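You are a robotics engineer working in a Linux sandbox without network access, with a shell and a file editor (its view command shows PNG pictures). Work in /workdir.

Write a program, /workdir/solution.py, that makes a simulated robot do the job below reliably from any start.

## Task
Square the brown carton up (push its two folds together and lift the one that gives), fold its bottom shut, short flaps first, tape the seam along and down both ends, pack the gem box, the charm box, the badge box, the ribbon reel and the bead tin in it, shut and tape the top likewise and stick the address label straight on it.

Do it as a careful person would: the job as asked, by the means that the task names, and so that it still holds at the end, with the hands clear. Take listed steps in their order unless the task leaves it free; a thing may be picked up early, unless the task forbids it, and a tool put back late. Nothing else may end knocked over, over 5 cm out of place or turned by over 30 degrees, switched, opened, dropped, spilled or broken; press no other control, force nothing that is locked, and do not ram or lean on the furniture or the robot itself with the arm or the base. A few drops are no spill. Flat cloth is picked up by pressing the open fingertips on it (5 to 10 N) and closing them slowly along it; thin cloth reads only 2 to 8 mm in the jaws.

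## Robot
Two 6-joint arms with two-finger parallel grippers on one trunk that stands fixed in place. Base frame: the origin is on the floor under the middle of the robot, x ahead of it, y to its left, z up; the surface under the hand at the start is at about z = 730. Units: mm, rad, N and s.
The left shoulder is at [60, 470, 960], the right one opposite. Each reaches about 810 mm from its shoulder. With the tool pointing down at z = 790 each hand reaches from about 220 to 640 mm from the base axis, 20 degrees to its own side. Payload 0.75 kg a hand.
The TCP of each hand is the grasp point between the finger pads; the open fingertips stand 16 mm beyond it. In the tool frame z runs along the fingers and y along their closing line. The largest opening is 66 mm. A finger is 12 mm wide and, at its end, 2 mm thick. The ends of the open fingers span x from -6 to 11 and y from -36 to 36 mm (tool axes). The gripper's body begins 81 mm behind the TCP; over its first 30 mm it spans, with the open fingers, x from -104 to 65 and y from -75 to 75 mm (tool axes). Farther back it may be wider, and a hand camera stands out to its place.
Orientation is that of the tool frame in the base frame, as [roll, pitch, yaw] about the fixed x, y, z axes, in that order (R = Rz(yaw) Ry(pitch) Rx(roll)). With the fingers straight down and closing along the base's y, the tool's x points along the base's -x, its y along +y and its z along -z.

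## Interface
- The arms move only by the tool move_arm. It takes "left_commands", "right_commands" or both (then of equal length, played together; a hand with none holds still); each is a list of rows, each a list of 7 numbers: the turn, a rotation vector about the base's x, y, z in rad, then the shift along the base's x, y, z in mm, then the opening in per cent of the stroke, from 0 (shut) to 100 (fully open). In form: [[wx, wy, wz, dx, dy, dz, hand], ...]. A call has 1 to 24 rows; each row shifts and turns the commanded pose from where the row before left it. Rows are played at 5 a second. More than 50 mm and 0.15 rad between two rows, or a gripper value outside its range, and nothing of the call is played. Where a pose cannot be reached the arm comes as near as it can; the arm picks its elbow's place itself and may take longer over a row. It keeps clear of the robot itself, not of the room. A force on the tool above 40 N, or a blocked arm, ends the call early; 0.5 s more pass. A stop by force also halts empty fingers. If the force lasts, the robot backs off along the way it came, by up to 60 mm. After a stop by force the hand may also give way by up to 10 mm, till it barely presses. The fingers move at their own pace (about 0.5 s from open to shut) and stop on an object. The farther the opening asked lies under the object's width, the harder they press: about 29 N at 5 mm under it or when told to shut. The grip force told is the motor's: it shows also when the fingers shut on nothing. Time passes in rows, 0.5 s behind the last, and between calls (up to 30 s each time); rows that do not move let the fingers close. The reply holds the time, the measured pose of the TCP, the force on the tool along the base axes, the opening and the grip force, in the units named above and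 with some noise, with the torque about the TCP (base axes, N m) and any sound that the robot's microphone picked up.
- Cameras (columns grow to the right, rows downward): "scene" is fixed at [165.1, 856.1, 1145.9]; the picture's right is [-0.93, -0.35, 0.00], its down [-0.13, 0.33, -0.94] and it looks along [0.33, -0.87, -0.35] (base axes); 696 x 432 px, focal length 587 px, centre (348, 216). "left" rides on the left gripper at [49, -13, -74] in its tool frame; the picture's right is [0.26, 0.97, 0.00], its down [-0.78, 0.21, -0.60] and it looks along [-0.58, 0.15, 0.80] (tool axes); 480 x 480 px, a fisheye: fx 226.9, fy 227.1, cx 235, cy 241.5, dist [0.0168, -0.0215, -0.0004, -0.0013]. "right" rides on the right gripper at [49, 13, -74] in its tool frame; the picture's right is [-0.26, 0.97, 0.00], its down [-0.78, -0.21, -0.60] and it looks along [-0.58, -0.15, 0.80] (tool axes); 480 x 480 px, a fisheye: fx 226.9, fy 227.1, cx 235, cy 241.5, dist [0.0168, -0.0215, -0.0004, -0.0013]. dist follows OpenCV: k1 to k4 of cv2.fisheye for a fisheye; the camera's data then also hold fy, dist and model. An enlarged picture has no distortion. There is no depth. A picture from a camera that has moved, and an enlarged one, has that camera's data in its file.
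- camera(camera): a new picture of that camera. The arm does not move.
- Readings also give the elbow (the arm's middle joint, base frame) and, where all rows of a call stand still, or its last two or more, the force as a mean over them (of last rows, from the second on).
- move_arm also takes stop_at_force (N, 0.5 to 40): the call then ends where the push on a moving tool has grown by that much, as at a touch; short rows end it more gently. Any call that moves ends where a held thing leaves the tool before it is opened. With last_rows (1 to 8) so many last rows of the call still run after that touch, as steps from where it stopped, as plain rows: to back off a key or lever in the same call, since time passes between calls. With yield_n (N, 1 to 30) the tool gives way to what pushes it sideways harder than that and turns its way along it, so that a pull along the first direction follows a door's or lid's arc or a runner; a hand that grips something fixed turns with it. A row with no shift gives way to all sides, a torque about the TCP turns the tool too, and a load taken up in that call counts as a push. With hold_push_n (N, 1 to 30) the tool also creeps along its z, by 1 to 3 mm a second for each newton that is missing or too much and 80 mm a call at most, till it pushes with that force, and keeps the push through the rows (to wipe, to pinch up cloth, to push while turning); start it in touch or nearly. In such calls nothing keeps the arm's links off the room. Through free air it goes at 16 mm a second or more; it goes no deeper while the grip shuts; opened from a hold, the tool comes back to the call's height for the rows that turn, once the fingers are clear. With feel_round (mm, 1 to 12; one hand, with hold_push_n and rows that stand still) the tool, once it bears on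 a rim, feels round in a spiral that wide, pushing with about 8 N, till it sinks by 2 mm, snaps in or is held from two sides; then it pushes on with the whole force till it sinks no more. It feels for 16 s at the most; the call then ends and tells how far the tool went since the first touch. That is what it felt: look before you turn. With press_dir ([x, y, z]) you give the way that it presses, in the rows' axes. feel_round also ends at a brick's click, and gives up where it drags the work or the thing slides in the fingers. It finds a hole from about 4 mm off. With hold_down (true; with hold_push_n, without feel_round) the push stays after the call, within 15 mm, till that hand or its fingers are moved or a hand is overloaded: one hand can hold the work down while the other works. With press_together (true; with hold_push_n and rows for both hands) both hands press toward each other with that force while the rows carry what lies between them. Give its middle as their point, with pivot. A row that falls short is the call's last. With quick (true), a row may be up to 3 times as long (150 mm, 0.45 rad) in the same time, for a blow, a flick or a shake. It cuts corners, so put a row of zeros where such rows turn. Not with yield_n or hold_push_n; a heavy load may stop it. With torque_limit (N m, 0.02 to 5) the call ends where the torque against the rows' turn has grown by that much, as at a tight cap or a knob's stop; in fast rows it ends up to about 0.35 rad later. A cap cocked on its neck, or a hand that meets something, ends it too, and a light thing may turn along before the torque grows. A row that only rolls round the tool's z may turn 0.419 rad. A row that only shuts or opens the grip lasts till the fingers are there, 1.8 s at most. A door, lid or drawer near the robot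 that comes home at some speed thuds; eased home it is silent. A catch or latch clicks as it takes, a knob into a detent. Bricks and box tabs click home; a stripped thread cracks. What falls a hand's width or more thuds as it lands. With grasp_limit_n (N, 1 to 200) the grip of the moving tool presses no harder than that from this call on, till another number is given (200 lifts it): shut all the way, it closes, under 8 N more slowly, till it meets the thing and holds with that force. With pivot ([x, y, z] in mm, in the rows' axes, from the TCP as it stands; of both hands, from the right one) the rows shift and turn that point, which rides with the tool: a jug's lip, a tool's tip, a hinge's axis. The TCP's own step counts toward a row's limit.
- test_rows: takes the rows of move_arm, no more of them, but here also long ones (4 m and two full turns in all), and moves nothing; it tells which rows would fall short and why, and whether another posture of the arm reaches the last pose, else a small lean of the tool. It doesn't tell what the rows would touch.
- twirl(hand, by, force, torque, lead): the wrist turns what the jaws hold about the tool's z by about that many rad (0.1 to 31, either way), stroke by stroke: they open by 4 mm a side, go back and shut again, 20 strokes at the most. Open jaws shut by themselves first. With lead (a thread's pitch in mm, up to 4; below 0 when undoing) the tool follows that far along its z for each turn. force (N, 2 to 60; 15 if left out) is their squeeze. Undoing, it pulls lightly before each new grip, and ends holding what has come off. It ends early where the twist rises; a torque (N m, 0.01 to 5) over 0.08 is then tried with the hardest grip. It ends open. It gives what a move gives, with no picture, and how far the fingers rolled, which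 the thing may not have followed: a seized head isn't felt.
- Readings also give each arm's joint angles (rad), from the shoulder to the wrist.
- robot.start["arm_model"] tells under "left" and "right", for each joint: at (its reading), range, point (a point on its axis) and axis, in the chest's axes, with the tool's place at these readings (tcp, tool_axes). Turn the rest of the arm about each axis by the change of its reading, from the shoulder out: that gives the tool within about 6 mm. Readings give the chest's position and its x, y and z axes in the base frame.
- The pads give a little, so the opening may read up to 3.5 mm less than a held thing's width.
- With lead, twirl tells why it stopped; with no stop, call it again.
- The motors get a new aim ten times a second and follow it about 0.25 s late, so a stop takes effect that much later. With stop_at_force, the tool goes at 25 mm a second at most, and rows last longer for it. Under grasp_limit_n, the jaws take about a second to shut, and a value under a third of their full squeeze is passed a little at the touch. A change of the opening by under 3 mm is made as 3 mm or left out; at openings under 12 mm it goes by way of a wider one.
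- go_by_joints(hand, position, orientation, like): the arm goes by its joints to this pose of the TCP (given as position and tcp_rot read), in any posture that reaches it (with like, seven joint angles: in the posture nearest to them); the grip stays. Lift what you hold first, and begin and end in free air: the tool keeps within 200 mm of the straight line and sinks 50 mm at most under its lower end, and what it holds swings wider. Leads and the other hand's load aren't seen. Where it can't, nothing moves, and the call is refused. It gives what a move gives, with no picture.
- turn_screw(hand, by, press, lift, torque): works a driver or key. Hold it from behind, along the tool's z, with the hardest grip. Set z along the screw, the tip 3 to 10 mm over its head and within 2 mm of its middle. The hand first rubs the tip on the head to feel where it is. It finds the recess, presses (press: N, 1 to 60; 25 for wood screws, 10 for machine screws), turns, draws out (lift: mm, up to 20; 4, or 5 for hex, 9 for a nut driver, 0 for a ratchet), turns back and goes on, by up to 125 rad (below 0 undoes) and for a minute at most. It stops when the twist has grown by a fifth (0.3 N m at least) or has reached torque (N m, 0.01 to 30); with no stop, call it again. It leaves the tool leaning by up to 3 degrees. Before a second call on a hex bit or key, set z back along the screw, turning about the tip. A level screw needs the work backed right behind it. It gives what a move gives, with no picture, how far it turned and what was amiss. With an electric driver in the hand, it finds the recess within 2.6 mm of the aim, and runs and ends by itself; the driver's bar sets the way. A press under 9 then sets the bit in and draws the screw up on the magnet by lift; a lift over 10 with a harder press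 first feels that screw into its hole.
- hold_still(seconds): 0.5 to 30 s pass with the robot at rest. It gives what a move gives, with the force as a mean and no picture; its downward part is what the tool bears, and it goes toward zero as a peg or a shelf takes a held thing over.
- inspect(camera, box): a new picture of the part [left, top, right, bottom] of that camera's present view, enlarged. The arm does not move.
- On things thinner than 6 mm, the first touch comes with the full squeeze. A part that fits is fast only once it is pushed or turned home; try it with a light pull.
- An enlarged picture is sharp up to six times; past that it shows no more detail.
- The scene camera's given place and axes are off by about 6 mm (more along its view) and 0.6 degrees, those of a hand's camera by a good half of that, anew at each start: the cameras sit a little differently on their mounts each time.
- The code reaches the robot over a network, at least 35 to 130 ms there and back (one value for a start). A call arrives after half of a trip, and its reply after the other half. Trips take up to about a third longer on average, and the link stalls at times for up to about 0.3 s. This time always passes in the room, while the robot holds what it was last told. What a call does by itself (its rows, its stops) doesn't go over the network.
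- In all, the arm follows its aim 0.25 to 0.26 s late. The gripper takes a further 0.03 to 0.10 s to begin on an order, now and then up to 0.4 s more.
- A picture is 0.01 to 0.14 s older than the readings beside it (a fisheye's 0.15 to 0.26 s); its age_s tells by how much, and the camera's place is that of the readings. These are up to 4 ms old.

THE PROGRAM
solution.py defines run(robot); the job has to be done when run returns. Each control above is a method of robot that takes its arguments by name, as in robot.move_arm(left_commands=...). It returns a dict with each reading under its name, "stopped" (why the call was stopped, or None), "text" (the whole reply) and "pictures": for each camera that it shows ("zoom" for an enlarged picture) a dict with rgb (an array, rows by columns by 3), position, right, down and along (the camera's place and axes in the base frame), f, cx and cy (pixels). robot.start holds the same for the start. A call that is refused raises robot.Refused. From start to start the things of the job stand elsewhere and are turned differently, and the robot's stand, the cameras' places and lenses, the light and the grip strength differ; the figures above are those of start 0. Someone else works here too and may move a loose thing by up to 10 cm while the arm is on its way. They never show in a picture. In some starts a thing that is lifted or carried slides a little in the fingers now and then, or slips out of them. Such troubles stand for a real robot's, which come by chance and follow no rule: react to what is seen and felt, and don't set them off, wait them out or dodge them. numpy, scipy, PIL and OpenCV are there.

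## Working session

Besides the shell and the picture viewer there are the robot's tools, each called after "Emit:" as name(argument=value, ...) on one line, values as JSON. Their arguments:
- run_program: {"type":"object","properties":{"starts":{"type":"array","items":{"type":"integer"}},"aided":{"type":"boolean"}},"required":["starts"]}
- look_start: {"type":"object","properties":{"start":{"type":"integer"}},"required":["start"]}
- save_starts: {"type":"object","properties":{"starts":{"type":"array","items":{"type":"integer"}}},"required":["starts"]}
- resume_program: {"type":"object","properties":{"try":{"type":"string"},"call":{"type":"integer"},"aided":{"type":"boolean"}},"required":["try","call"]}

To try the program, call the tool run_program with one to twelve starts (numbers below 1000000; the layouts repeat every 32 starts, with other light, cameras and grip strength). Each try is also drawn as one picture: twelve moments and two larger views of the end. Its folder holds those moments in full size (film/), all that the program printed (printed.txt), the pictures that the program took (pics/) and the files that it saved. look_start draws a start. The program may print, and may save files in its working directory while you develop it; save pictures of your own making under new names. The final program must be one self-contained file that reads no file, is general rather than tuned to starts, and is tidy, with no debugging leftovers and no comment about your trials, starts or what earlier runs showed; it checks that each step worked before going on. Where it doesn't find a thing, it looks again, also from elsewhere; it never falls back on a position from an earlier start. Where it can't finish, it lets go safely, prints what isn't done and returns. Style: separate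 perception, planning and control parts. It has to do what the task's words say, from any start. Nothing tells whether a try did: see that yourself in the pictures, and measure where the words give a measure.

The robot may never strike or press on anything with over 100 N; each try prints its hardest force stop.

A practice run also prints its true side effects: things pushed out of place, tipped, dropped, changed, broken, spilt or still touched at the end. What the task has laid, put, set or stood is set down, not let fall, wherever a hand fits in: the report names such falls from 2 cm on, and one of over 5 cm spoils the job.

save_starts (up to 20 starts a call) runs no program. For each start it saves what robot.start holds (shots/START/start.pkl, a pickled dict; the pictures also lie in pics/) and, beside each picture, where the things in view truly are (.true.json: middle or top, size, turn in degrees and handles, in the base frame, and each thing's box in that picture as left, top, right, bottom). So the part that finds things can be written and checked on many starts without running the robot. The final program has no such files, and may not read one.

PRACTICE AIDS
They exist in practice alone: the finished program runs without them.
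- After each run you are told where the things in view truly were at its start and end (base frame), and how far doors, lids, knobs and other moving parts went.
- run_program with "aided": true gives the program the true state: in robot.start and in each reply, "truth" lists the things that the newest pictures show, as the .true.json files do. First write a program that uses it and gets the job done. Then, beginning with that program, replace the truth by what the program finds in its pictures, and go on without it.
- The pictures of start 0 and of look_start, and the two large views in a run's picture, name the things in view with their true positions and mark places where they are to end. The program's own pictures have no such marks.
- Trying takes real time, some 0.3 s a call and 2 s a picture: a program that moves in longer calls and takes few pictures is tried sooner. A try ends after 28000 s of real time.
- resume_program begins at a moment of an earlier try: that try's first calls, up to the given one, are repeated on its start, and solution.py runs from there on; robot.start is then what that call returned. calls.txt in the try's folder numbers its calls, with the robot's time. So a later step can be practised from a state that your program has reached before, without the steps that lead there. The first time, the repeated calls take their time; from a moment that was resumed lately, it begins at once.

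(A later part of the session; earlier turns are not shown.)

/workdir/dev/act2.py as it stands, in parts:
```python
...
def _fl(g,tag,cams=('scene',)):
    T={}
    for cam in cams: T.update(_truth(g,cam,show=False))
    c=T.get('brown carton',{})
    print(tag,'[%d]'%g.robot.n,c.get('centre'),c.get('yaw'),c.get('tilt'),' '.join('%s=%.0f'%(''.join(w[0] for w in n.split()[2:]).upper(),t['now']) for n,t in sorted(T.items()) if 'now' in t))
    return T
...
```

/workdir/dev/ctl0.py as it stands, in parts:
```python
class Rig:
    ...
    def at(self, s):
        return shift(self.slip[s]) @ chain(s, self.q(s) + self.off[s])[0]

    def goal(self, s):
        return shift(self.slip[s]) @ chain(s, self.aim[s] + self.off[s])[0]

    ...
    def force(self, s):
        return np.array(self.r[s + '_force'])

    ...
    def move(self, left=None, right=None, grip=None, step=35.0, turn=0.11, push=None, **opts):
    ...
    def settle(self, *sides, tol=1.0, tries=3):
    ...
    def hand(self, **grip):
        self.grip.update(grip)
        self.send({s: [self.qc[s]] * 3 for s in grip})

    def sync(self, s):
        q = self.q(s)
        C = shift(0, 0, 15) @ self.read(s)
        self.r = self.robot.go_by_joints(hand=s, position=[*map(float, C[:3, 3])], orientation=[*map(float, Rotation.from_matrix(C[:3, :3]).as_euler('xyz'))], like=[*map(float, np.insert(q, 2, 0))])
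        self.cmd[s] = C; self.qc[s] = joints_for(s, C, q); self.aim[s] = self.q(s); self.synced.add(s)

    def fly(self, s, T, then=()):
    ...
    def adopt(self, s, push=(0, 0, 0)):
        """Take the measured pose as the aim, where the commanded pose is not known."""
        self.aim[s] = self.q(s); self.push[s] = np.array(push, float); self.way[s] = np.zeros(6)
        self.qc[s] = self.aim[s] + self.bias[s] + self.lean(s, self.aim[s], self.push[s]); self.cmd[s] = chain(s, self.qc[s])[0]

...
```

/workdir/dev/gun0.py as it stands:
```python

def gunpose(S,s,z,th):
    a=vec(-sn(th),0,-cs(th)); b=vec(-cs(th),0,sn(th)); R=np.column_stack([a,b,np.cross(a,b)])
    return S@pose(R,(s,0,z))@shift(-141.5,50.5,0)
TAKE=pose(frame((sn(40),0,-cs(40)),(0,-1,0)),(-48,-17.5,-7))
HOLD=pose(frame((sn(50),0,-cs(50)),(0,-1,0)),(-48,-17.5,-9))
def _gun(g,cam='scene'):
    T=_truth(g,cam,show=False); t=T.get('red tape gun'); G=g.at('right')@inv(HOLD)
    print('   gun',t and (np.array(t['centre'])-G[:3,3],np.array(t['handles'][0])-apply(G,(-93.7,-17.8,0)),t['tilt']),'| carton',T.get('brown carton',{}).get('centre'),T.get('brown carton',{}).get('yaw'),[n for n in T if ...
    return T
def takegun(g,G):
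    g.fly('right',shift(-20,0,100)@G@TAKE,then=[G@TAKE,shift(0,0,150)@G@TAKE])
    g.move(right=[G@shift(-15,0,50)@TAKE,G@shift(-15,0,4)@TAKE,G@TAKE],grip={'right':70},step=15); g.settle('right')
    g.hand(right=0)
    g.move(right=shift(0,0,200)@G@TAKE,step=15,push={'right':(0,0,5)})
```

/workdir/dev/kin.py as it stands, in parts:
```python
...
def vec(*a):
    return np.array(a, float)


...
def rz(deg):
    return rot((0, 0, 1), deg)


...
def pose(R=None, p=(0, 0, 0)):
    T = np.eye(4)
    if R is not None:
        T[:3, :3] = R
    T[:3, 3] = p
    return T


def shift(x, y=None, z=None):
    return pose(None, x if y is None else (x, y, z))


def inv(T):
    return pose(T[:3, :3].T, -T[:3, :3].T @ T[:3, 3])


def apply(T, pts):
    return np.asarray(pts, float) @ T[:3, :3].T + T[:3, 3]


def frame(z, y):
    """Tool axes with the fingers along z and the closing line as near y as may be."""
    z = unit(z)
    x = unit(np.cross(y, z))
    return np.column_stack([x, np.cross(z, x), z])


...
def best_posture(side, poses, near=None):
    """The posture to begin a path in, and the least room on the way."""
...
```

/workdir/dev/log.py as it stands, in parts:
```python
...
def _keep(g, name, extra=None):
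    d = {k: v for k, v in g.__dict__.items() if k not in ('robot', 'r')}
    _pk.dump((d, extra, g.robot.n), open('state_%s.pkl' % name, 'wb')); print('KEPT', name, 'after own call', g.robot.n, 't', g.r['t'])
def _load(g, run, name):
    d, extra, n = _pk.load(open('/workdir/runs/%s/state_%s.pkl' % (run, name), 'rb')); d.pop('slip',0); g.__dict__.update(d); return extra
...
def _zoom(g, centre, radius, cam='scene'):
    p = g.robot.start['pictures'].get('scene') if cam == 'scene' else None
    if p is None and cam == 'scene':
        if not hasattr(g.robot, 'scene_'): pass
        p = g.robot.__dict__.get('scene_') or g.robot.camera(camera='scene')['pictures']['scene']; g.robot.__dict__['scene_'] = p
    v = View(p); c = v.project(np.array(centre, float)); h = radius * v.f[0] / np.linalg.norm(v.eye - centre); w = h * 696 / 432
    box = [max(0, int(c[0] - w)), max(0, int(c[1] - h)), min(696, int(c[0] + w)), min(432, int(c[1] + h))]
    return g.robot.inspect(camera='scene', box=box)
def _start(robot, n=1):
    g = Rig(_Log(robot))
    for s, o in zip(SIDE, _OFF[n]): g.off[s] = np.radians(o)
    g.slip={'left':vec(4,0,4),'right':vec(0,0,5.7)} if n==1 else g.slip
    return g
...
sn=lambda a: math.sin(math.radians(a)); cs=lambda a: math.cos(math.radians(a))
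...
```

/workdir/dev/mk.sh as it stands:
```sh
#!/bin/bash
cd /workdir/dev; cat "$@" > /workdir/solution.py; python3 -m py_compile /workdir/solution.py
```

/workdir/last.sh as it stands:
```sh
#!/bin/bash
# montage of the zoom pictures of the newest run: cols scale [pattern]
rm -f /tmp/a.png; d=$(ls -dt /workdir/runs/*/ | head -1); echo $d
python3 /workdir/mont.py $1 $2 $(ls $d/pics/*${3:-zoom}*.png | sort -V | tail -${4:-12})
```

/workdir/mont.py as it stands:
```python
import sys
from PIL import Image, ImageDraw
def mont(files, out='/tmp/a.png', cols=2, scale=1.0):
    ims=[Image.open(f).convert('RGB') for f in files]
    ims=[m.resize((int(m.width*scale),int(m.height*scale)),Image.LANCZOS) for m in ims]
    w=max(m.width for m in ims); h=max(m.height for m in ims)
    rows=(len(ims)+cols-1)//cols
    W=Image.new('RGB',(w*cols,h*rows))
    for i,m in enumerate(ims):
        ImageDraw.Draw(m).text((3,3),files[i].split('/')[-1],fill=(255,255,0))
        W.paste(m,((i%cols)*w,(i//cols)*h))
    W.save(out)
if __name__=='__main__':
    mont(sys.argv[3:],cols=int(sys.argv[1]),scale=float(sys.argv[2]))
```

```bash
cd /workdir; ls runs | tail -15; ls runs/045_start1 runs/045_start1/pics | head -50; tail -40 runs/045_start1/printed.txt; cat dev/t12.py dev/e13.py dev/e12.py
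```

```text
031_start1
032_start1
033_start1
034_start1
035_start1
036_start1
037_start1
038_start1
039_start1
040_start1
041_start1
042_start1
043_start1
044_start1
045_start1
runs/045_start1:
calls.txt
film
film.png
log.pkl
pics
printed.txt
solution.py

runs/045_start1/pics:
144_scene.json
144_scene.png
145_scene.json
145_scene.png
151_scene.json
151_scene.png
153_scene.json
153_scene.png
155_scene.json
155_scene.png
157_scene.json
157_scene.png
159_scene.json
159_scene.png
161_zoom.json
161_zoom.png
164_scene.json
164_scene.png
166_scene.json
166_scene.png
168_scene.json
168_scene.png
170_scene.json
170_scene.png
172_scene.json
172_scene.png
173_zoom.json
173_zoom.png
178_scene.json
178_scene.png
180_scene.json
180_scene.png
b70[12] l [386.5  38.9 912. ] err [-0.7 -3.5  1.6] 0.6deg F [-1.6  5.6  2.4] w 45.9
b70[12] r [362.2 -56.1 934.1] err [-0.6  1.3  1.8] 0.1deg F [-5.8 -6.8  6.1] w 65.3
  at [13] [371.0, -115.0, 851.0] -39.0 90 BBF=0 BTF=3 BW=93 FBF=66 LBF=89 LTF=-0 LW=87 RBF=87
b90[14] l [385.5  39.7 910.9] err [-1.7 -2.6  0.5] 0.3deg F [-3.6  6.3  0.8] w 45.1
b90[14] r [362.8 -55.3 915.7] err [-1.1  0.8  1.3] 0.4deg F [-1.3  2.2 10.3] w 65.5
  at [15] [369.0, -117.0, 851.0] -39.0 90 BBF=0 BW=93 FBF=90 FTF=2 LBF=92 LTF=-0 LW=87 RBF=90
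pin[16] r [362.7 -55.6 915.4] err [-1.2  0.5  1.9] 0.5deg F [-1.   1.4 17.2] w 65.5
  at [20] [368.0, -118.0, 851.0] -39.0 90 BBF=0 BW=93 FBF=90 FTF=2 LBF=91 LTF=-0 LW=87 RBF=90
b20[21] l [413.1  23.5 959.2] err [-4.1 -0.2 -3.1] 0.6deg F [-0.1 14.6  1.2] w 0.0
b20[21] r [362.4 -56.2 915.3] err [-1.5 -0.2  1.9] 0.7deg F [-3.4 -3.7 17.8] w 65.5
  at [22] [368.0, -118.0, 851.0] -39.0 90 BBF=25 BW=93 FBF=90 FTF=2 LBF=91 LTF=-0 LW=87 RBF=90
b45[23] l [406.5  11.6 951.3] err [2.6 3.9 0.6] 0.5deg F [-0.5 14.5  5.3] w 0.0
b45[23] r [362.5 -56.3 915.2] err [-1.4 -0.3  1.7] 0.6deg F [-3.  -0.8 19.4] w 65.5
  at [24] [368.0, -118.0, 851.0] -39.0 90 BBF=37 BW=93 FBF=90 FTF=2 LBF=91 LTF=-0 LW=87 RBF=90
b70[25] l [399.2   0.1 934.3] err [4.4 3.2 2.8] 0.5deg F [4.  1.2 9.3] w 0.0
b70[25] r [362.5 -56.1 915.2] err [-1.4 -0.   1.7] 0.4deg F [ 0.9  1.8 19.9] w 65.5
  at [26] [368.0, -118.0, 851.0] -39.0 90 BBF=66 BW=93 FBF=90 FTF=2 LBF=91 LTF=-0 LW=87 RBF=90
b90[27] l [392.8  -4.6 915.1] err [0.9 1.9 2.2] 0.5deg F [ 0.5  1.4 10.2] w 0.0
b90[27] r [362.5 -56.3 915.3] err [-1.4 -0.2  1.8] 0.6deg F [ 2.5  2.7 17. ] w 65.5
  at [28] [368.0, -118.0, 851.0] -39.0 90 BBF=90 BW=93 FBF=90 FTF=2 LBF=91 LTF=-0 LW=87 RBF=90
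hold[33] l [372.1 -16.4 915.3] err [1.6 0.2 3.4] 0.7deg F [ 1.8 -1.4 15.3] w 49.5
hold[33] r [ 415.5 -102.6  916.1] err [-2.1 -1.6 -1.4] 0.9deg F [-4.  -1.7  1.5] w 65.3
  at [34] [389.0, -134.0, 851.0] -37.0 90 BBF=90 BW=88 FBF=90 LBF=90 LTF=-0 LW=92 RBF=90 RW=92
hold[35] l [371.  -17.3 914.9] err [ 0.5 -0.6  3.1] 0.7deg F [ 0.6  0.  14.2] w 49.5
  at [36] [389.0, -135.0, 851.0] -37.0 90 BBF=90 BTF=-1 BW=88 FBF=90 LBF=90 LTF=-0 LW=92 RBF=90
Traceback (most recent call last):
  File "solution.py", line 543, in run
    g.move(right=S@shift(0,40,100)@inv(S)@g.goal('right')); _st(g,'hold','left'); S=_mid(_fl(g,'  at')); _zoom(g,(434,-57,880),150)
                                                                                    ~~~~^^^^^^^^^^^^^^^
  File "solution.py", line 520, in _mid
    a,b=(np.array(T['brown carton '+n]['centre']) for n in ('left wall','right wall'))
    ^^^
  File "solution.py", line 520, in <genexpr>
    a,b=(np.array(T['brown carton '+n]['centre']) for n in ('left wall','right wall'))
                  ~^^^^^^^^^^^^^^^^^^^
KeyError: 'brown carton right wall'
exec(open('util.py').read())
sn=lambda a: math.sin(math.radians(a)); cs=lambda a: math.cos(math.radians(a))
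exec(open('gun0.py').read())
for ga in (50,):
  H=pose(frame((sn(ga),0,-cs(ga)),(0,-1,0)),(-48,-17.5,-9))
  for xc,yc in ((400,0),(440,0),(440,-40),(440,-80),(480,0),(480,-40),(480,-80),(480,-120)):
    for top in (897,825):
      out=[]
      for psi in (0,15,30,45,60,75,90):
        S=pose(rz(180-psi),(xc,yc,top))
        P=[gunpose(S,*p)@H for p in ((-126,-50,0),(-126,12,0),(0,12,30),(126,12,55),(126,-50,55),(126,-50,20))]
        r=[np.linalg.norm(T[:3,3]-200*T[:3,2]-shoulder('right')) for T in P]
        q,l=best_posture('right',P); out.append('%5.2f(%d,%d)'%(l,r[1],r[3]))
      print(xc,yc,top,*out)
def run(robot):
    g=_start(robot); _load(g,'036_start1','gun')
    S=pose(rz(180-20),(450,-50,735))
    P=lambda s,z,th: gunpose(S,s,z,th)@HOLD
    def z(tag): _st(g,tag,'right'); _gun(g); _zoom(g,(470,-50,780),130); print([l for l in g.r['text'].split('\n') if not l.startswith(('left_','right_','t:','chest'))])
    g.move(right=P(-60,30,45)); g.move(right=P(-60,6,45),step=6,push={'right':(0,0,-15)}); g.robot.hold_still(seconds=1)
    g.move(right=P(20,6,45),step=6,push={'right':(0,0,-15)}); z('45')
    g.move(right=P(20,6,0),step=6,push={'right':(0,0,-15)}); g.move(right=P(-40,6,0),step=6,push={'right':(0,0,-15)}); z('back')
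    g.move(right=P(30,8,-45),step=6,push={'right':(0,0,-8)}); z('-45')
    g.move(right=P(80,8,-30),step=6,push={'right':(0,0,-8)}); z('-30')
def run(robot):
    g=_start(robot)
    g.fly('left',pose(frame((0.3,-0.2,-0.6),(1,0.3,0)),(300,450,880)))
    G=pose(rz(2),(499,-281,759))
    for a0,ga in ((-40,10),(-46,25),(-54,40)):
        R=frame((sn(ga),0,-cs(ga)),(0,-1,0))
        H=pose(R,vec(a0,-15,0)+R[:,2]*(24/cs(ga)-7*sn(ga)/cs(ga)-16))
        g.fly('right',shift(-20,0,100)@G@H,then=[G@H,shift(0,0,150)@G@H])
        g.move(right=[G@shift(-15,0,50)@H,G@shift(-15,0,4)@H,G@H],grip={'right':70},step=15); g.settle('right')
        _zoom(g,(450,-300,770),60)
        g.hand(right=0); w=g.width('right'); f=g.r['right_finger_force']
        g.move(right=shift(0,0,150)@G@H,step=15,push={'right':(0,0,5)}); t1=_truth(g,show=False).get('red tape gun',{}).get('tilt')
        g.robot.hold_still(seconds=5); t=_truth(g,show=False).get('red tape gun',{}); print(a0,ga,'w',w,f,'tilt',t1,t.get('tilt'),t.get('centre')); _st(g,'   up','right')
        _zoom(g,(480,-300,890),140)
        g.move(right=G@H,step=15); g.hand(right=70); g.move(right=shift(-20,0,100)@G@H)
        t=_truth(g,show=False).get('red tape gun')
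        if t: G=pose(rz(t['yaw']),t['centre']); print('   back',t['centre'],t['yaw'],t['tilt'])
```

View /workdir/start0/pics/000_scene.png

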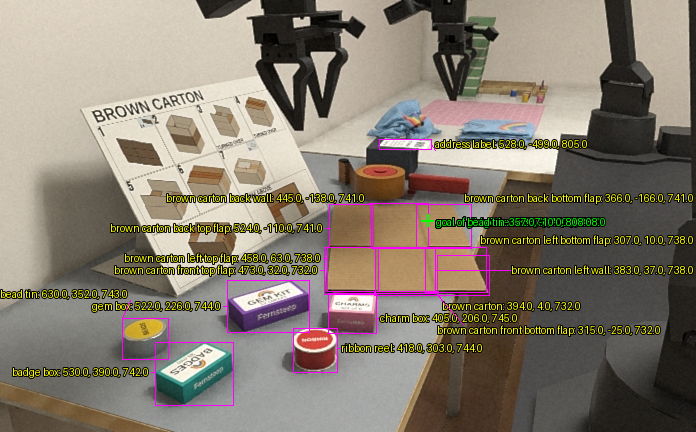

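```bash
cd /workdir/dev; cat > e20.py <<'E'
def run(robot):
    g=_start(robot); g.slip['right']=vec(0,6,5.7)
    g.grip['left']=75; g.adopt('left',(0,0,-10)); g.synced.add('left'); g.sync('right')
    G=pose(rz(2),(499,-281,759))
    T=_fl(g,'start'); S=pose(rz(143),(435,-74,900.5))
    takegun(g,G); _gun(g); _keep(g,'gun',S)
    P=lambda s,z,th: gunpose(S,s,z,th)@HOLD
    g.move(right=shift(0,-60,60)@g.goal('right'))
    for A in (P(-200,60,0),P(-160,-45,0)):
        print(best_posture('right',[A],g.aim['right']))
    g.fly('right',P(-190,40,0),then=[P(-126,-50,0),P(-126,12,0),P(0,12,30),P(126,12,55),P(126,-50,55)])
    _gun(g); _zoom(g,apply(S,(-130,0,30)),150)
    g.move(right=P(-150,-45,0),step=15); g.settle('right'); _gun(g);  _zoom(g,apply(S,(-130,0,0)),100)
    g.robot.inspect(camera='right',box=[80,80,400,400])
    _keep(g,'ready',S)
E
./mk.sh kin.py cam.py ctl0.py log.py gun0.py act2.py e20.py; tail -3 ../runs/045_start1/calls.txt; ls ../runs/036_start1/pics ../runs/031_start1/pics | grep zoom
```

```text
148 206.7 s camera
149 208.1 s move_arm
150 208.2 s camera
067_zoom.json
067_zoom.png
020_zoom.json
020_zoom.png
026_zoom.json
026_zoom.png
029_zoom.json
029_zoom.png
032_zoom.json
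032_zoom.png
035_zoom.json
035_zoom.png
038_zoom.json
038_zoom.png
```

Emit:
resume_program(try="045_start1", call=150, aided=true)

```text
start 1: the program ran to its end; ended at 235 s after 20 calls; force stops 0; side effects: oc carton back bottom is still touched; oc carton front bottom is still touched; oc gun is still touched; picture: runs/046_start1/film.png
truly, at the start (base frame, mm): brown carton middle [460.0, 80.0, 732.0], turned -90.0 degrees; gem box middle [380.0, 421.0, 744.0], turned -55.0 degrees; brown carton inside top [420.0, 80.0, 808.0], turned -90.0 degrees; charm box middle [486.0, 463.0, 745.0], turned 130.0 degrees; badge box middle [359.0, 238.0, 742.0], turned -20.0 degrees; ribbon reel middle [455.0, 284.0, 744.0], turned 162.0 degrees; bead tin middle [622.0, 427.0, 743.0], turned 68.0 degrees; address label middle [515.0, -440.0, 805.0], turned -90.0 degrees; brown carton back bottom flap middle [376.0, -70.0, 741.0], turned to 0.0 degrees (shut 90.0, open 0.0); brown carton back wall middle [460.0, -70.0, 741.0], turned to 178.0 degrees (shut 90.0, open 0.0); brown carton front bottom flap middle [376.0, 80.0, 732.0], turned to 0.0 degrees (shut 90.0, open 0.0); brown carton left bottom flap middle [380.0, 115.0, 738.0], turned to 0.0 degrees (shut 90.0, open 0.0); brown carton left wall middle [460.0, 115.0, 738.0], turned to 2.0 degrees (shut 90.0, open 0.0); brown carton back top flap middle [544.0, -70.0, 741.0], turned to 0.0 degrees (shut 90.0, open 0.0); brown carton front top flap middle [544.0, 80.0, 732.0], turned to 0.0 degrees (shut 90.0, open 0.0); brown carton left top flap middle [540.0, 115.0, 738.0], turned to 0.0 degrees (shut 90.0, open 0.0)
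truly, at the end (base frame, mm): brown carton middle [389.0, -135.0, 851.0], turned -37.0 degrees; gem box middle [380.0, 421.0, 744.0], turned -55.0 degrees; brown carton inside top [435.0, -73.0, 891.0], turned -37.0 degrees; charm box middle [486.0, 463.0, 745.0], turned 130.0 degrees; badge box middle [359.0, 238.0, 742.0], turned -20.0 degrees; ribbon reel middle [455.0, 284.0, 744.0], turned 162.0 degrees; bead tin middle [622.0, 427.0, 743.0], turned 68.0 degrees; address label middle [515.0, -440.0, 805.0], turned -90.0 degrees; brown carton left bottom flap middle [374.0, -26.0, 893.0], turned to 90.0 degrees (shut 90.0, open 0.0); brown carton left wall middle [342.0, -4.0, 851.0], turned to 92.3 degrees (shut 90.0, open 0.0); red tape gun middle [594.0, -195.0, 997.0], turned -8.0 degrees; brown carton back bottom flap middle [453.0, -38.0, 897.0], turned to 90.3 degrees (shut 90.0, open 0.0); brown carton front bottom flap middle [412.0, -104.0, 897.0], turned to 90.3 degrees (shut 90.0, open 0.0); brown carton back wall middle [476.0, -8.0, 851.0], turned to 87.7 degrees (shut 90.0, open 0.0); brown carton left top flap middle [343.0, -4.0, 771.0], turned to -0.0 degrees (shut 90.0, open 0.0); brown carton right bottom flap middle [490.0, -116.0, 893.0], turned to 90.0 degrees (shut 90.0, open 0.0)
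truly, parts that move: brown carton back bottom flap turns from 90 (shut) to 0 (open) degrees: 0 at the start, 0 to 90.3 on the way, 90.3 at the end; brown carton back wall turns from 90 (shut) to 0 (open) degrees: 178 at the start, 87.6 to 178 on the way, 87.7 at the end; brown carton front bottom flap turns from 90 (shut) to 0 (open) degrees: 0 at the start, -1.4 to 90.4 on the way, 90.3 at the end; brown carton left bottom flap turns from 90 (shut) to 0 (open) degrees: 0 at the start, 0 to 92 on the way, 90 at the end; brown carton left wall turns from 90 (shut) to 0 (open) degrees: 2 at the start, 2 to 92.4 on the way, 92.3 at the end; brown carton back top flap turns from 90 (shut) to 0 (open) degrees: 0 at the start, -0.9 to 2.7 on the way, -0.9 at the end; brown carton front top flap turns from 90 (shut) to 0 (open) degrees: 0 at the start, 0 to 2.4 on the way, 1.7 at the end; brown carton left top flap turns from 90 (shut) to 0 (open) degrees: 0 at the start, 0 to 0 on the way, -0 at the end
start [2] [389.0, -135.0, 851.0] -37.0 90 BBF=90 BTF=-1 BW=88 FBF=90 LBF=90 LTF=-0 LW=92 RBF=90
   gun (array([2.8, 0.7, 1.2]), array([ 3.4,  0.3, -0.8]), 9) | carton [389.0, -135.0, 851.0] -37.0 []
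KEPT gun after own call 9 t 223.3
(None, -9.0)
(array([ 0.4,  0.5,  1.1,  0.4,  1. , -0.7]), np.float64(0.7327935749808671))
   gun (array([-2.9,  0.4, -0.6]), array([-3.8,  0.5, -0.5]), 89) | carton [389.0, -135.0, 851.0] -37.0 []
   gun (array([-2. , -0. , -1.1]), array([-3.4,  0.3, -1.7]), 91) | carton [389.0, -135.0, 851.0] -37.0 []
KEPT ready after own call 20 t 235.1
```

```bash
cd /workdir; ./last.sh 2 1 zoom 4
```

```text
/workdir/runs/046_start1/
```

View /tmp/a.png

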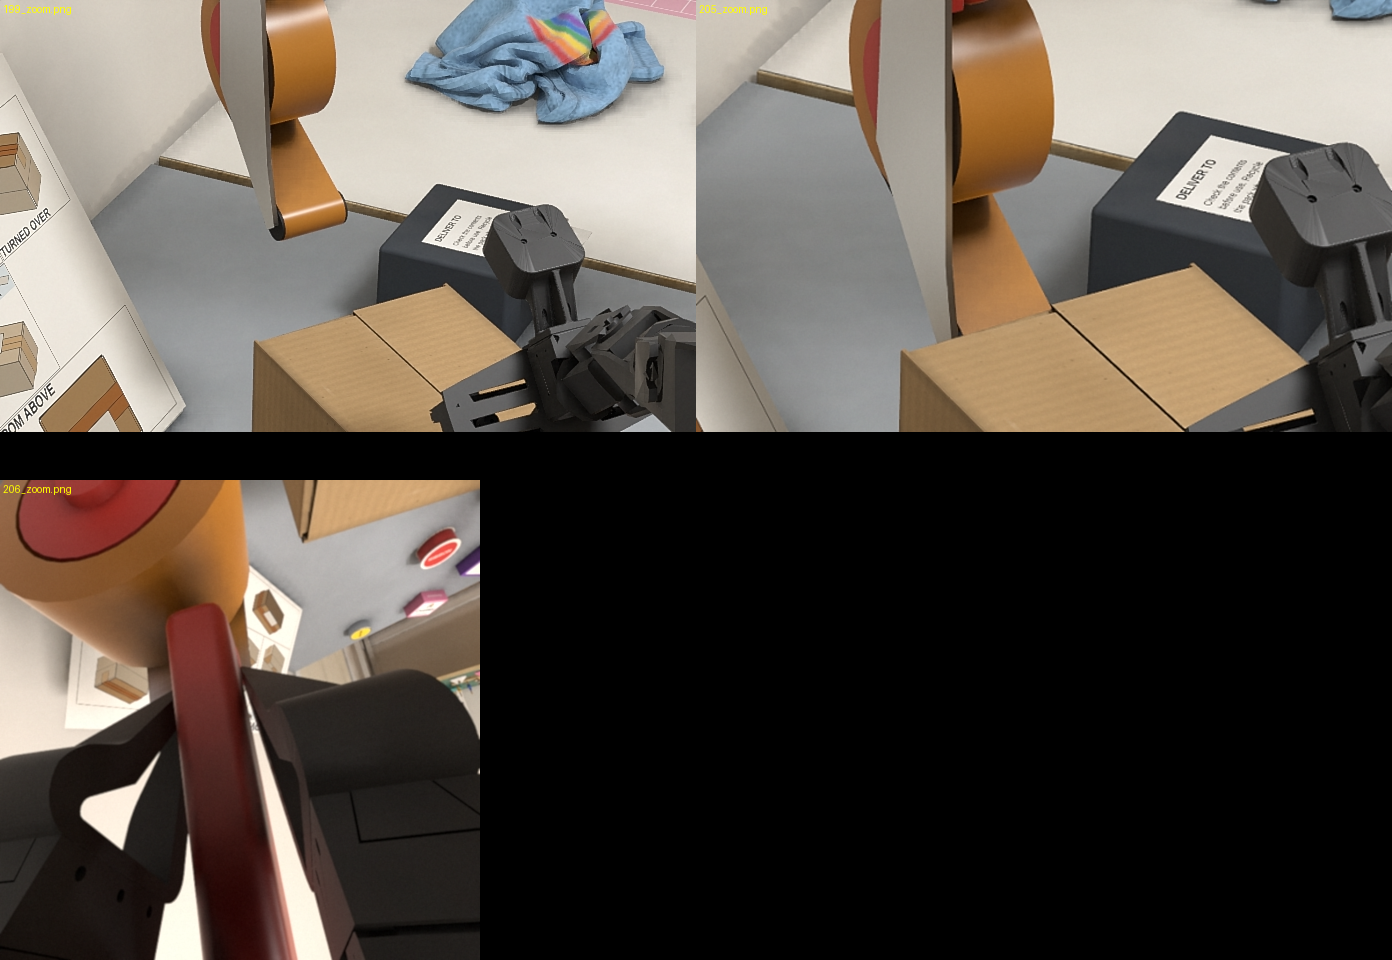

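```bash
cd /workdir/dev; cat > e21.py <<'E'
def _txt(g): 
    e=[l for l in g.r['text'].split('\n') if not l.startswith(('left_','right_','t:','chest')) and 'joints allow' not in l]
    if e: print('    >',e)
def run(robot):
    g=_start(robot); S=_load(g,'046_start1','ready'); g.slip['right']=vec(-2,6,4.5)
    W=lambda *f: S[:3,:3]@vec(*f)
    P=lambda s,z,th: gunpose(S,s,z,th)@HOLD
    def z(tag,s=-100):
        _txt(g); print(tag,'roller',apply(inv(S)@g.at('right')@inv(HOLD),(141.5,-50.5,0)),'F',S[:3,:3].T@g.force('right')); T=_gun(g); _zoom(g,apply(S,(s,0,0)),100); return T
    g.move(right=P(-125,-45,0),step=5,push={'right':W(4,0,0)}); z('wall')
    g.move(right=P(-125,-5,0),step=5,push={'right':W(4,0,1)}); z('up')
    g.move(right=[P(-113.5-12*cs(a),12*sn(a),a/9) for a in (15,30,45,60,75,90)],step=4,push={'right':W(2,0,-4)}); z('edge')
    g.move(right=P(-70,12,15),step=6,push={'right':W(3,0,-5)}); z('top')
    T=z('top'); print(T.keys())
    _keep(g,'top',S)
E
./mk.sh kin.py cam.py ctl0.py log.py gun0.py act2.py e21.py; tail -1 ../runs/046_start1/calls.txt
```

```text
170 235.4 s inspect
```

Emit:
resume_program(try="046_start1", call=170, aided=true)

```text
start 1: the program ran to its end; ended at 247 s after 15 calls; force stops 0; side effects: oc carton back bottom is still touched; oc carton front bottom is still touched; oc gun is still touched; picture: runs/047_start1/film.png
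truly, at the start (base frame, mm): brown carton middle [460.0, 80.0, 732.0], turned -90.0 degrees; gem box middle [380.0, 421.0, 744.0], turned -55.0 degrees; brown carton inside top [420.0, 80.0, 808.0], turned -90.0 degrees; charm box middle [486.0, 463.0, 745.0], turned 130.0 degrees; badge box middle [359.0, 238.0, 742.0], turned -20.0 degrees; ribbon reel middle [455.0, 284.0, 744.0], turned 162.0 degrees; bead tin middle [622.0, 427.0, 743.0], turned 68.0 degrees; address label middle [515.0, -440.0, 805.0], turned -90.0 degrees; brown carton back bottom flap middle [376.0, -70.0, 741.0], turned to 0.0 degrees (shut 90.0, open 0.0); brown carton back wall middle [460.0, -70.0, 741.0], turned to 178.0 degrees (shut 90.0, open 0.0); brown carton front bottom flap middle [376.0, 80.0, 732.0], turned to 0.0 degrees (shut 90.0, open 0.0); brown carton left bottom flap middle [380.0, 115.0, 738.0], turned to 0.0 degrees (shut 90.0, open 0.0); brown carton left wall middle [460.0, 115.0, 738.0], turned to 2.0 degrees (shut 90.0, open 0.0); brown carton back top flap middle [544.0, -70.0, 741.0], turned to 0.0 degrees (shut 90.0, open 0.0); brown carton front top flap middle [544.0, 80.0, 732.0], turned to 0.0 degrees (shut 90.0, open 0.0); brown carton left top flap middle [540.0, 115.0, 738.0], turned to 0.0 degrees (shut 90.0, open 0.0)
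truly, at the end (base frame, mm): brown carton middle [389.0, -134.0, 851.0], turned -37.0 degrees; gem box middle [380.0, 421.0, 744.0], turned -55.0 degrees; brown carton inside top [435.0, -73.0, 891.0], turned -37.0 degrees; charm box middle [486.0, 463.0, 745.0], turned 130.0 degrees; badge box middle [359.0, 238.0, 742.0], turned -20.0 degrees; ribbon reel middle [455.0, 284.0, 744.0], turned 162.0 degrees; bead tin middle [622.0, 427.0, 743.0], turned 68.0 degrees; address label middle [515.0, -440.0, 805.0], turned -90.0 degrees; brown carton left bottom flap middle [374.0, -26.0, 893.0], turned to 90.0 degrees (shut 90.0, open 0.0); brown carton left wall middle [343.0, -4.0, 851.0], turned to 92.3 degrees (shut 90.0, open 0.0); red tape gun middle [488.0, -114.0, 1060.0], turned -36.0 degrees; brown carton back bottom flap middle [453.0, -38.0, 897.0], turned to 90.3 degrees (shut 90.0, open 0.0); brown carton front bottom flap middle [412.0, -104.0, 897.0], turned to 90.3 degrees (shut 90.0, open 0.0); brown carton back wall middle [476.0, -7.0, 851.0], turned to 87.7 degrees (shut 90.0, open 0.0); brown carton left top flap middle [343.0, -4.0, 771.0], turned to -0.0 degrees (shut 90.0, open 0.0); brown carton right bottom flap middle [491.0, -116.0, 893.0], turned to 90.0 degrees (shut 90.0, open 0.0)
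truly, parts that move: brown carton back bottom flap turns from 90 (shut) to 0 (open) degrees: 0 at the start, 0 to 90.3 on the way, 90.3 at the end; brown carton back wall turns from 90 (shut) to 0 (open) degrees: 178 at the start, 87.6 to 178 on the way, 87.7 at the end; brown carton front bottom flap turns from 90 (shut) to 0 (open) degrees: 0 at the start, 0 to 90.3 on the way, 90.3 at the end; brown carton left bottom flap turns from 90 (shut) to 0 (open) degrees: 0 at the start, 0 to 90 on the way, 90 at the end; brown carton left wall turns from 90 (shut) to 0 (open) degrees: 2 at the start, 2 to 92.4 on the way, 92.3 at the end; brown carton back top flap turns from 90 (shut) to 0 (open) degrees: 0 at the start, -0.9 to 0 on the way, -0.9 at the end; brown carton front top flap turns from 90 (shut) to 0 (open) degrees: 0 at the start, 0 to 0 on the way, 0 at the end; brown carton left top flap turns from 90 (shut) to 0 (open) degrees: 0 at the start, 0 to 0 on the way, -0 at the end
   [1] heard: rip
    > ['heard: rip']
wall roller [-117.7   -2.6  -43.6] F [-12.2 -15.7  -2. ]
   gun (array([-0. , -0.5,  0.2]), array([-2.1, -0.2, -0.3]), 90) | carton [389.0, -135.0, 851.0] -37.0 []
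up roller [-115.8   -2.1   -4.6] F [  2.4  10.4 -11.1]
   gun (array([ 0.6, -1.1,  2.4]), array([-2.5, -0.6,  0.8]), 90) | carton [389.0, -135.0, 851.0] -37.0 []
edge roller [-100.6    1.8   10.6] F [ -7.6 -15.    3.1]
   gun (array([-0.2, -1.1,  0.3]), array([-3. , -0.9, -0.6]), 90) | carton [389.0, -134.0, 851.0] -37.0 []
top roller [-50.1   0.5  10.9] F [ -2.8 -13.7   2.3]
   gun (array([-0.6, -1.8, -0.9]), array([-2.1, -2.5, -1.7]), 90) | carton [389.0, -134.0, 851.0] -37.0 []
top roller [-50.1   0.5  10.9] F [ -2.8 -13.7   2.3]
   gun (array([-0.6, -1.8, -0.9]), array([-2.1, -2.5, -1.7]), 90) | carton [389.0, -134.0, 851.0] -37.0 []
dict_keys(['brown carton', 'gem box', 'brown carton inside', 'charm box', 'badge box', 'ribbon reel', 'bead tin', 'address label', 'brown carton left bottom flap', 'brown carton left wall', 'red tape gun', 'brown carton back bottom flap', 'brown carton front bottom flap', 'brown carton back wall', 'brown carton left top flap', 'brown carton right bottom flap'])
KEPT top after own call 15 t 246.9
```

```bash
cd /workdir; ./last.sh 2 1 zoom 4
```

```text
/workdir/runs/047_start1/
```

View /tmp/a.png

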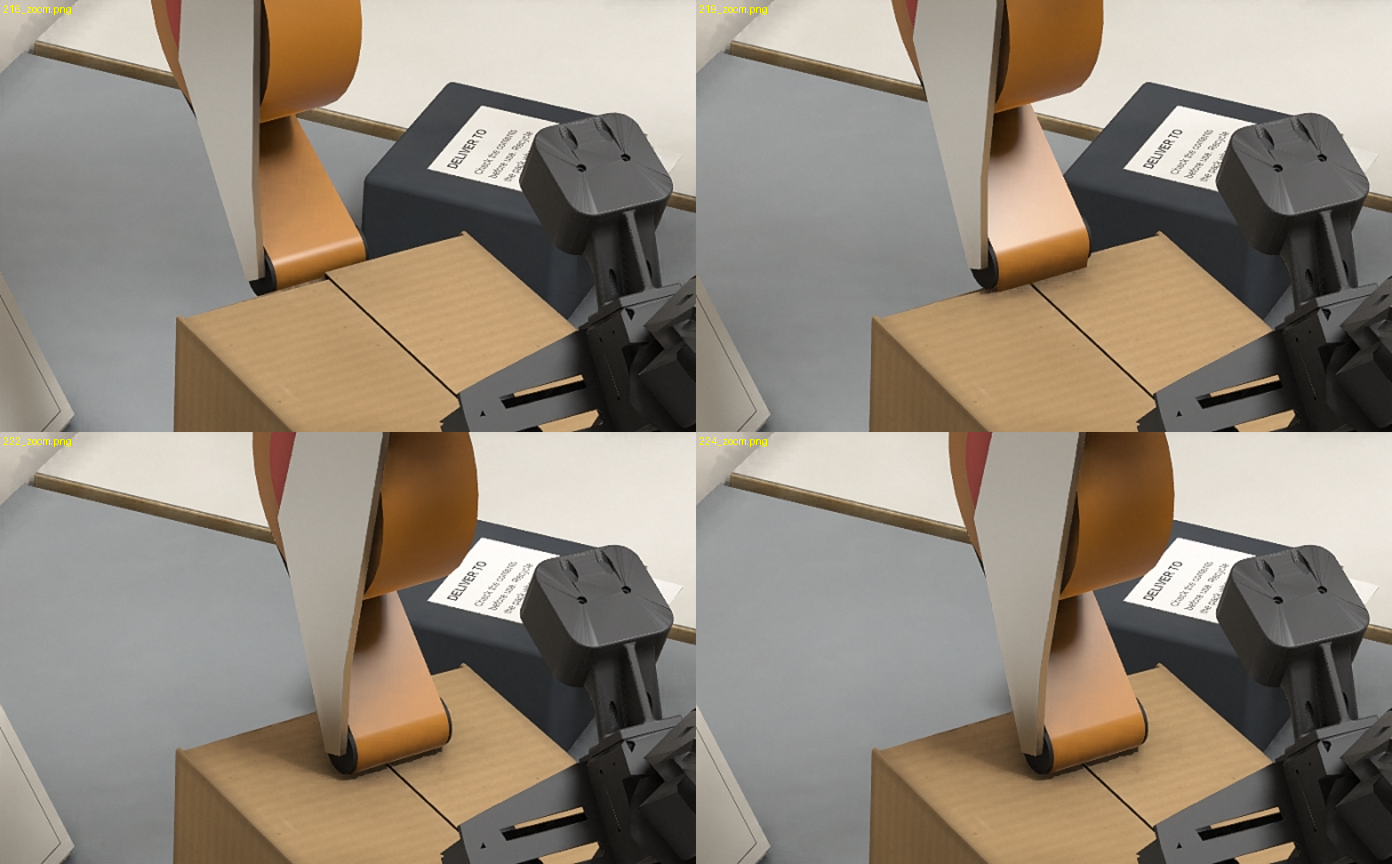

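```bash
cd /workdir/dev; cat > e22.py <<'E'
def _txt(g): 
    e=[l for l in g.r['text'].split('\n') if not l.startswith(('left_','right_','t:','chest')) and 'joints allow' not in l]
    if e: print('    >',e)
def run(robot):
    g=_start(robot); S=_load(g,'047_start1','top'); g.slip['right']=vec(-2,6,4.5)
    W=lambda *f: S[:3,:3]@vec(*f)
    P=lambda s,z,th: gunpose(S,s,z,th)@HOLD
    def z(tag,s=0,r=150):
        _txt(g); print(tag,'roller',apply(inv(S)@g.at('right')@inv(HOLD),(141.5,-50.5,0)),'F',S[:3,:3].T@g.force('right')); T=_gun(g); _zoom(g,apply(S,(s,0,0)),r); return T
    g.move(right=P(-20,12,20),step=6,push={'right':W(0,0,-6)}); z('mid')
    g.move(left=shift(*W(60,0,60))@g.goal('left')); g.move(left=shift(-20,200,0)@g.goal('left')); z('free')
    _keep(g,'mid',S)
    g.move(right=P(100,12,35),step=6,push={'right':W(0,0,-6)}); z('end')
    _keep(g,'end',S)
    g.move(right=[P(111.75+12*sn(a),12*cs(a),35+a/4.5) for a in (0,15,30,45,60,75,90)],step=4,push={'right':W(-2,0,-2)}); z('edge',100,100)
    g.move(right=P(123.75,-50,55),step=5,push={'right':W(-2,0,-1)}); z('down',100,100)
    _keep(g,'down',S)
E
./mk.sh kin.py cam.py ctl0.py log.py gun0.py act2.py e22.py; tail -1 ../runs/047_start1/calls.txt
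```

```text
185 247.3 s inspect
```

Emit:
resume_program(try="047_start1", call=185, aided=true)

```text
start 1: the program ran to its end; ended at 271 s after 19 calls; force stops 0; side effects: oc gun is still touched; picture: runs/048_start1/film.png
truly, at the start (base frame, mm): brown carton middle [460.0, 80.0, 732.0], turned -90.0 degrees; gem box middle [380.0, 421.0, 744.0], turned -55.0 degrees; brown carton inside top [420.0, 80.0, 808.0], turned -90.0 degrees; charm box middle [486.0, 463.0, 745.0], turned 130.0 degrees; badge box middle [359.0, 238.0, 742.0], turned -20.0 degrees; ribbon reel middle [455.0, 284.0, 744.0], turned 162.0 degrees; bead tin middle [622.0, 427.0, 743.0], turned 68.0 degrees; address label middle [515.0, -440.0, 805.0], turned -90.0 degrees; brown carton back bottom flap middle [376.0, -70.0, 741.0], turned to 0.0 degrees (shut 90.0, open 0.0); brown carton back wall middle [460.0, -70.0, 741.0], turned to 178.0 degrees (shut 90.0, open 0.0); brown carton front bottom flap middle [376.0, 80.0, 732.0], turned to 0.0 degrees (shut 90.0, open 0.0); brown carton left bottom flap middle [380.0, 115.0, 738.0], turned to 0.0 degrees (shut 90.0, open 0.0); brown carton left wall middle [460.0, 115.0, 738.0], turned to 2.0 degrees (shut 90.0, open 0.0); brown carton back top flap middle [544.0, -70.0, 741.0], turned to 0.0 degrees (shut 90.0, open 0.0); brown carton front top flap middle [544.0, 80.0, 732.0], turned to 0.0 degrees (shut 90.0, open 0.0); brown carton left top flap middle [540.0, 115.0, 738.0], turned to 0.0 degrees (shut 90.0, open 0.0)
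truly, at the end (base frame, mm): brown carton middle [384.0, -128.0, 851.0], turned -36.0 degrees; gem box middle [380.0, 421.0, 744.0], turned -55.0 degrees; brown carton inside top [430.0, -66.0, 891.0], turned -36.0 degrees; charm box middle [486.0, 463.0, 745.0], turned 130.0 degrees; badge box middle [359.0, 238.0, 742.0], turned -20.0 degrees; ribbon reel middle [455.0, 284.0, 744.0], turned 162.0 degrees; bead tin middle [622.0, 427.0, 743.0], turned 68.0 degrees; address label middle [515.0, -440.0, 805.0], turned -90.0 degrees; red tape gun middle [277.0, 46.0, 1008.0], turned -42.0 degrees; brown carton left bottom flap middle [369.0, -19.0, 893.0], turned to 90.0 degrees (shut 90.0, open 0.0); brown carton left wall middle [337.0, 2.0, 851.0], turned to 92.2 degrees (shut 90.0, open 0.0); brown carton back bottom flap middle [448.0, -31.0, 897.0], turned to 90.2 degrees (shut 90.0, open 0.0); brown carton left top flap middle [337.0, 2.0, 771.0], turned to -0.0 degrees (shut 90.0, open 0.0); brown carton front bottom flap middle [407.0, -97.0, 897.0], turned to 90.3 degrees (shut 90.0, open 0.0); brown carton back wall middle [471.0, -1.0, 851.0], turned to 87.8 degrees (shut 90.0, open 0.0); brown carton right bottom flap middle [486.0, -109.0, 893.0], turned to 90.0 degrees (shut 90.0, open 0.0)
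truly, parts that move: brown carton back bottom flap turns from 90 (shut) to 0 (open) degrees: 0 at the start, 0 to 90.3 on the way, 90.2 at the end; brown carton back wall turns from 90 (shut) to 0 (open) degrees: 178 at the start, 87.7 to 178 on the way, 87.8 at the end; brown carton front bottom flap turns from 90 (shut) to 0 (open) degrees: 0 at the start, 0 to 90.3 on the way, 90.3 at the end; brown carton left bottom flap turns from 90 (shut) to 0 (open) degrees: 0 at the start, 0 to 90 on the way, 90 at the end; brown carton left wall turns from 90 (shut) to 0 (open) degrees: 2 at the start, 2 to 92.3 on the way, 92.2 at the end; brown carton back top flap turns from 90 (shut) to 0 (open) degrees: 0 at the start, 0 to 0 on the way, 0 at the end; brown carton front top flap turns from 90 (shut) to 0 (open) degrees: 0 at the start, 0 to 0 on the way, 0 at the end; brown carton left top flap turns from 90 (shut) to 0 (open) degrees: 0 at the start, 0 to 0 on the way, -0 at the end
   [1] heard: snap, rip, rip
    > ['heard: snap, rip, rip']
mid roller [-17.6   6.2  10.8] F [ -1.6 -13.2   2.7]
   gun (array([-0.3, -2.8, -0.5]), array([-1.6, -3.3, -1.5]), 90) | carton [389.0, -134.0, 851.0] -37.0 []
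free roller [-15.9   7.1  11.1] F [ -0.6 -12.1   3.3]
   gun (array([-0.3, -2.5, -0.8]), array([-1.7, -3.3, -1.7]), 90) | carton [385.0, -127.0, 851.0] -36.0 []
KEPT mid after own call 8 t 253.8
   [9] heard: rip, rip, rip
   [10] heard: rip
    > ['heard: rip']
end roller [100.9   4.1  11. ] F [-5.7  8.4 -0.3]
   gun (array([-0.1, -4.9, -1.1]), array([-1.1, -5. , -1.9]), 90) | carton [385.0, -127.0, 851.0] -36.0 []
KEPT end after own call 12 t 261.1
   [13] heard: rip
edge roller [115.4  -0.1   8. ] F [-7.   9.1  0.7]
   gun (array([ 0.5, -4.8, -0.2]), array([-0.4, -5. , -1.5]), 90) | carton [385.0, -127.0, 851.0] -36.0 []
   [17] heard: rip
    > ['heard: rip']
down roller [113.3  -8.  -26.5] F [ 2.2 -2.4  9.1]
   gun (array([ 0.5, -6.8, 13.4]), array([-1.6,  0.5, -6.9]), 74) | carton [384.0, -128.0, 851.0] -36.0 []
KEPT down after own call 19 t 270.9
```

```bash
cd /workdir; ./last.sh 2 1 zoom 4
```

```text
/workdir/runs/048_start1/
```

View /tmp/a.png

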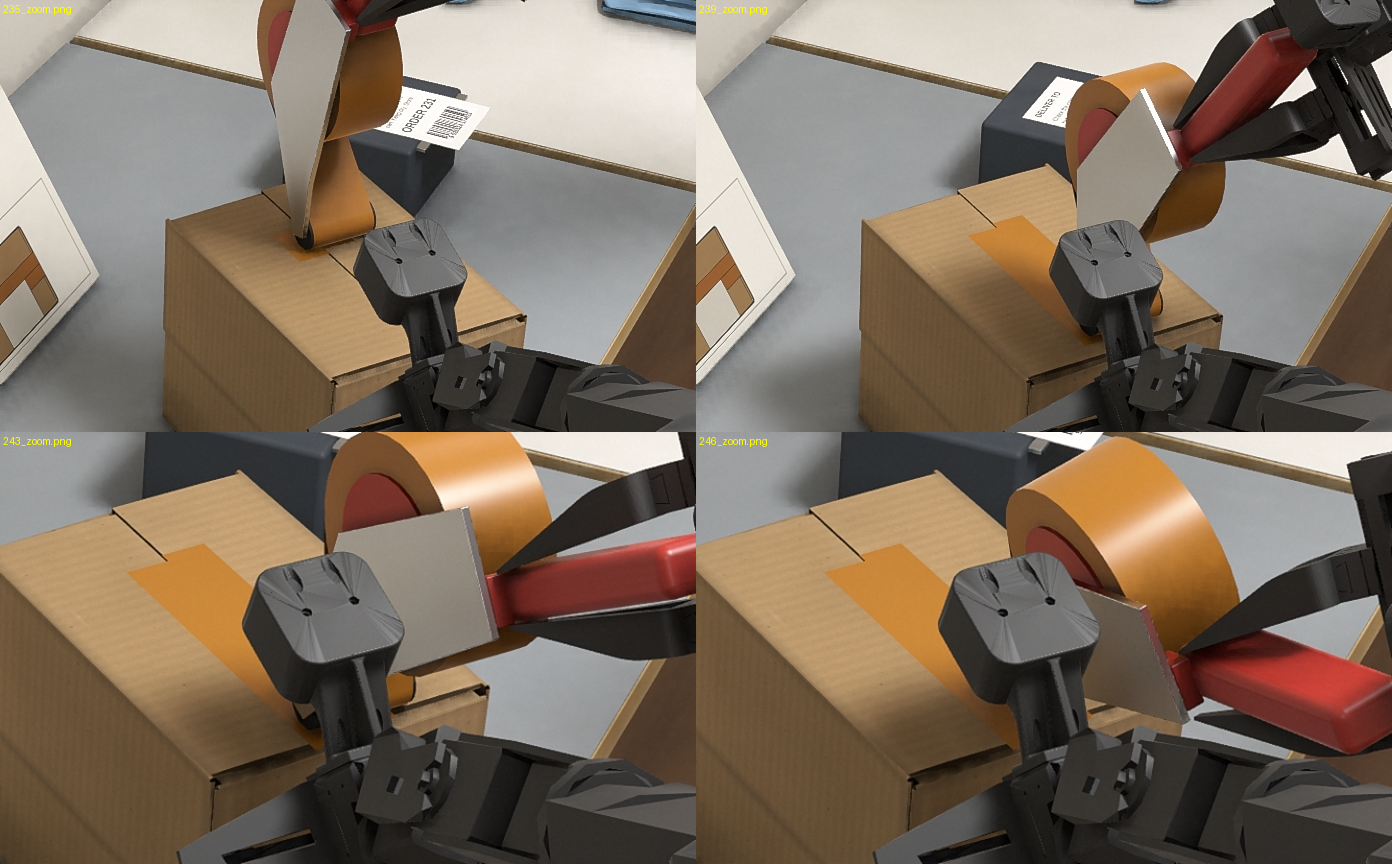

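```bash
cd /workdir/dev; cat >> log.py <<'E'
def _txt(g): 
    e=[l for l in g.r['text'].split('\n') if not l.startswith(('left_','right_','t:','chest','heard')) and 'joints allow' not in l]
    if e: print('    >',e)
E
cat > e23.py <<'E'
def run(robot):
    g=_start(robot); S=_load(g,'048_start1','mid'); g.slip['right']=vec(-2,6,4.5)
    W=lambda *f: S[:3,:3]@vec(*f)
    P=lambda s,z,th: gunpose(S,s,z,th)@HOLD
    def z(tag,s=0,r=150):
        _txt(g); print(tag,'roller',apply(inv(S)@g.at('right')@inv(HOLD),(141.5,-50.5,0)),'F',S[:3,:3].T@g.force('right'));  _zoom(g,apply(S,(s,0,30)),r)
    g.move(left=shift(-60,150,-30)@g.goal('left'))
    g.move(right=P(20,12,20),step=6,push={'right':W(0,0,-6)}); z('on')
    for s,h in ((20,20),(30,35),(45,55),(60,75),(80,100),(100,130)):
        g.move(right=P(s,h,20),step=6); z('h%d'%h,30,110)
    _gun(g)
    g.move(right=P(-100,130,20)); g.move(right=shift(30,-150,0)@g.goal('right'))
    G=pose(rz(2),(499,-281,759))
    g.fly('right',shift(0,0,200)@G@TAKE); g.move(right=shift(0,0,2)@G@TAKE,step=15); g.hand(right=70); g.move(right=shift(-20,0,100)@G@TAKE); _gun(g)
    g.fly('right',pose(frame((0.1,1,-0.6),(1,0,0)),(590,-250,900))); r=g.robot.camera(camera='right'); g.robot.inspect(camera='right',box=[0,0,480,480])
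E
./mk.sh kin.py cam.py ctl0.py log.py gun0.py act2.py e23.py; sed -n 190,196p ../runs/048_start1/calls.txt
```

```text
190 252.0 s move_arm
191 253.8 s move_arm
192 253.9 s camera
193 254.0 s inspect
194 259.5 s move_arm
195 261.1 s move_arm
196 261.2 s camera
```

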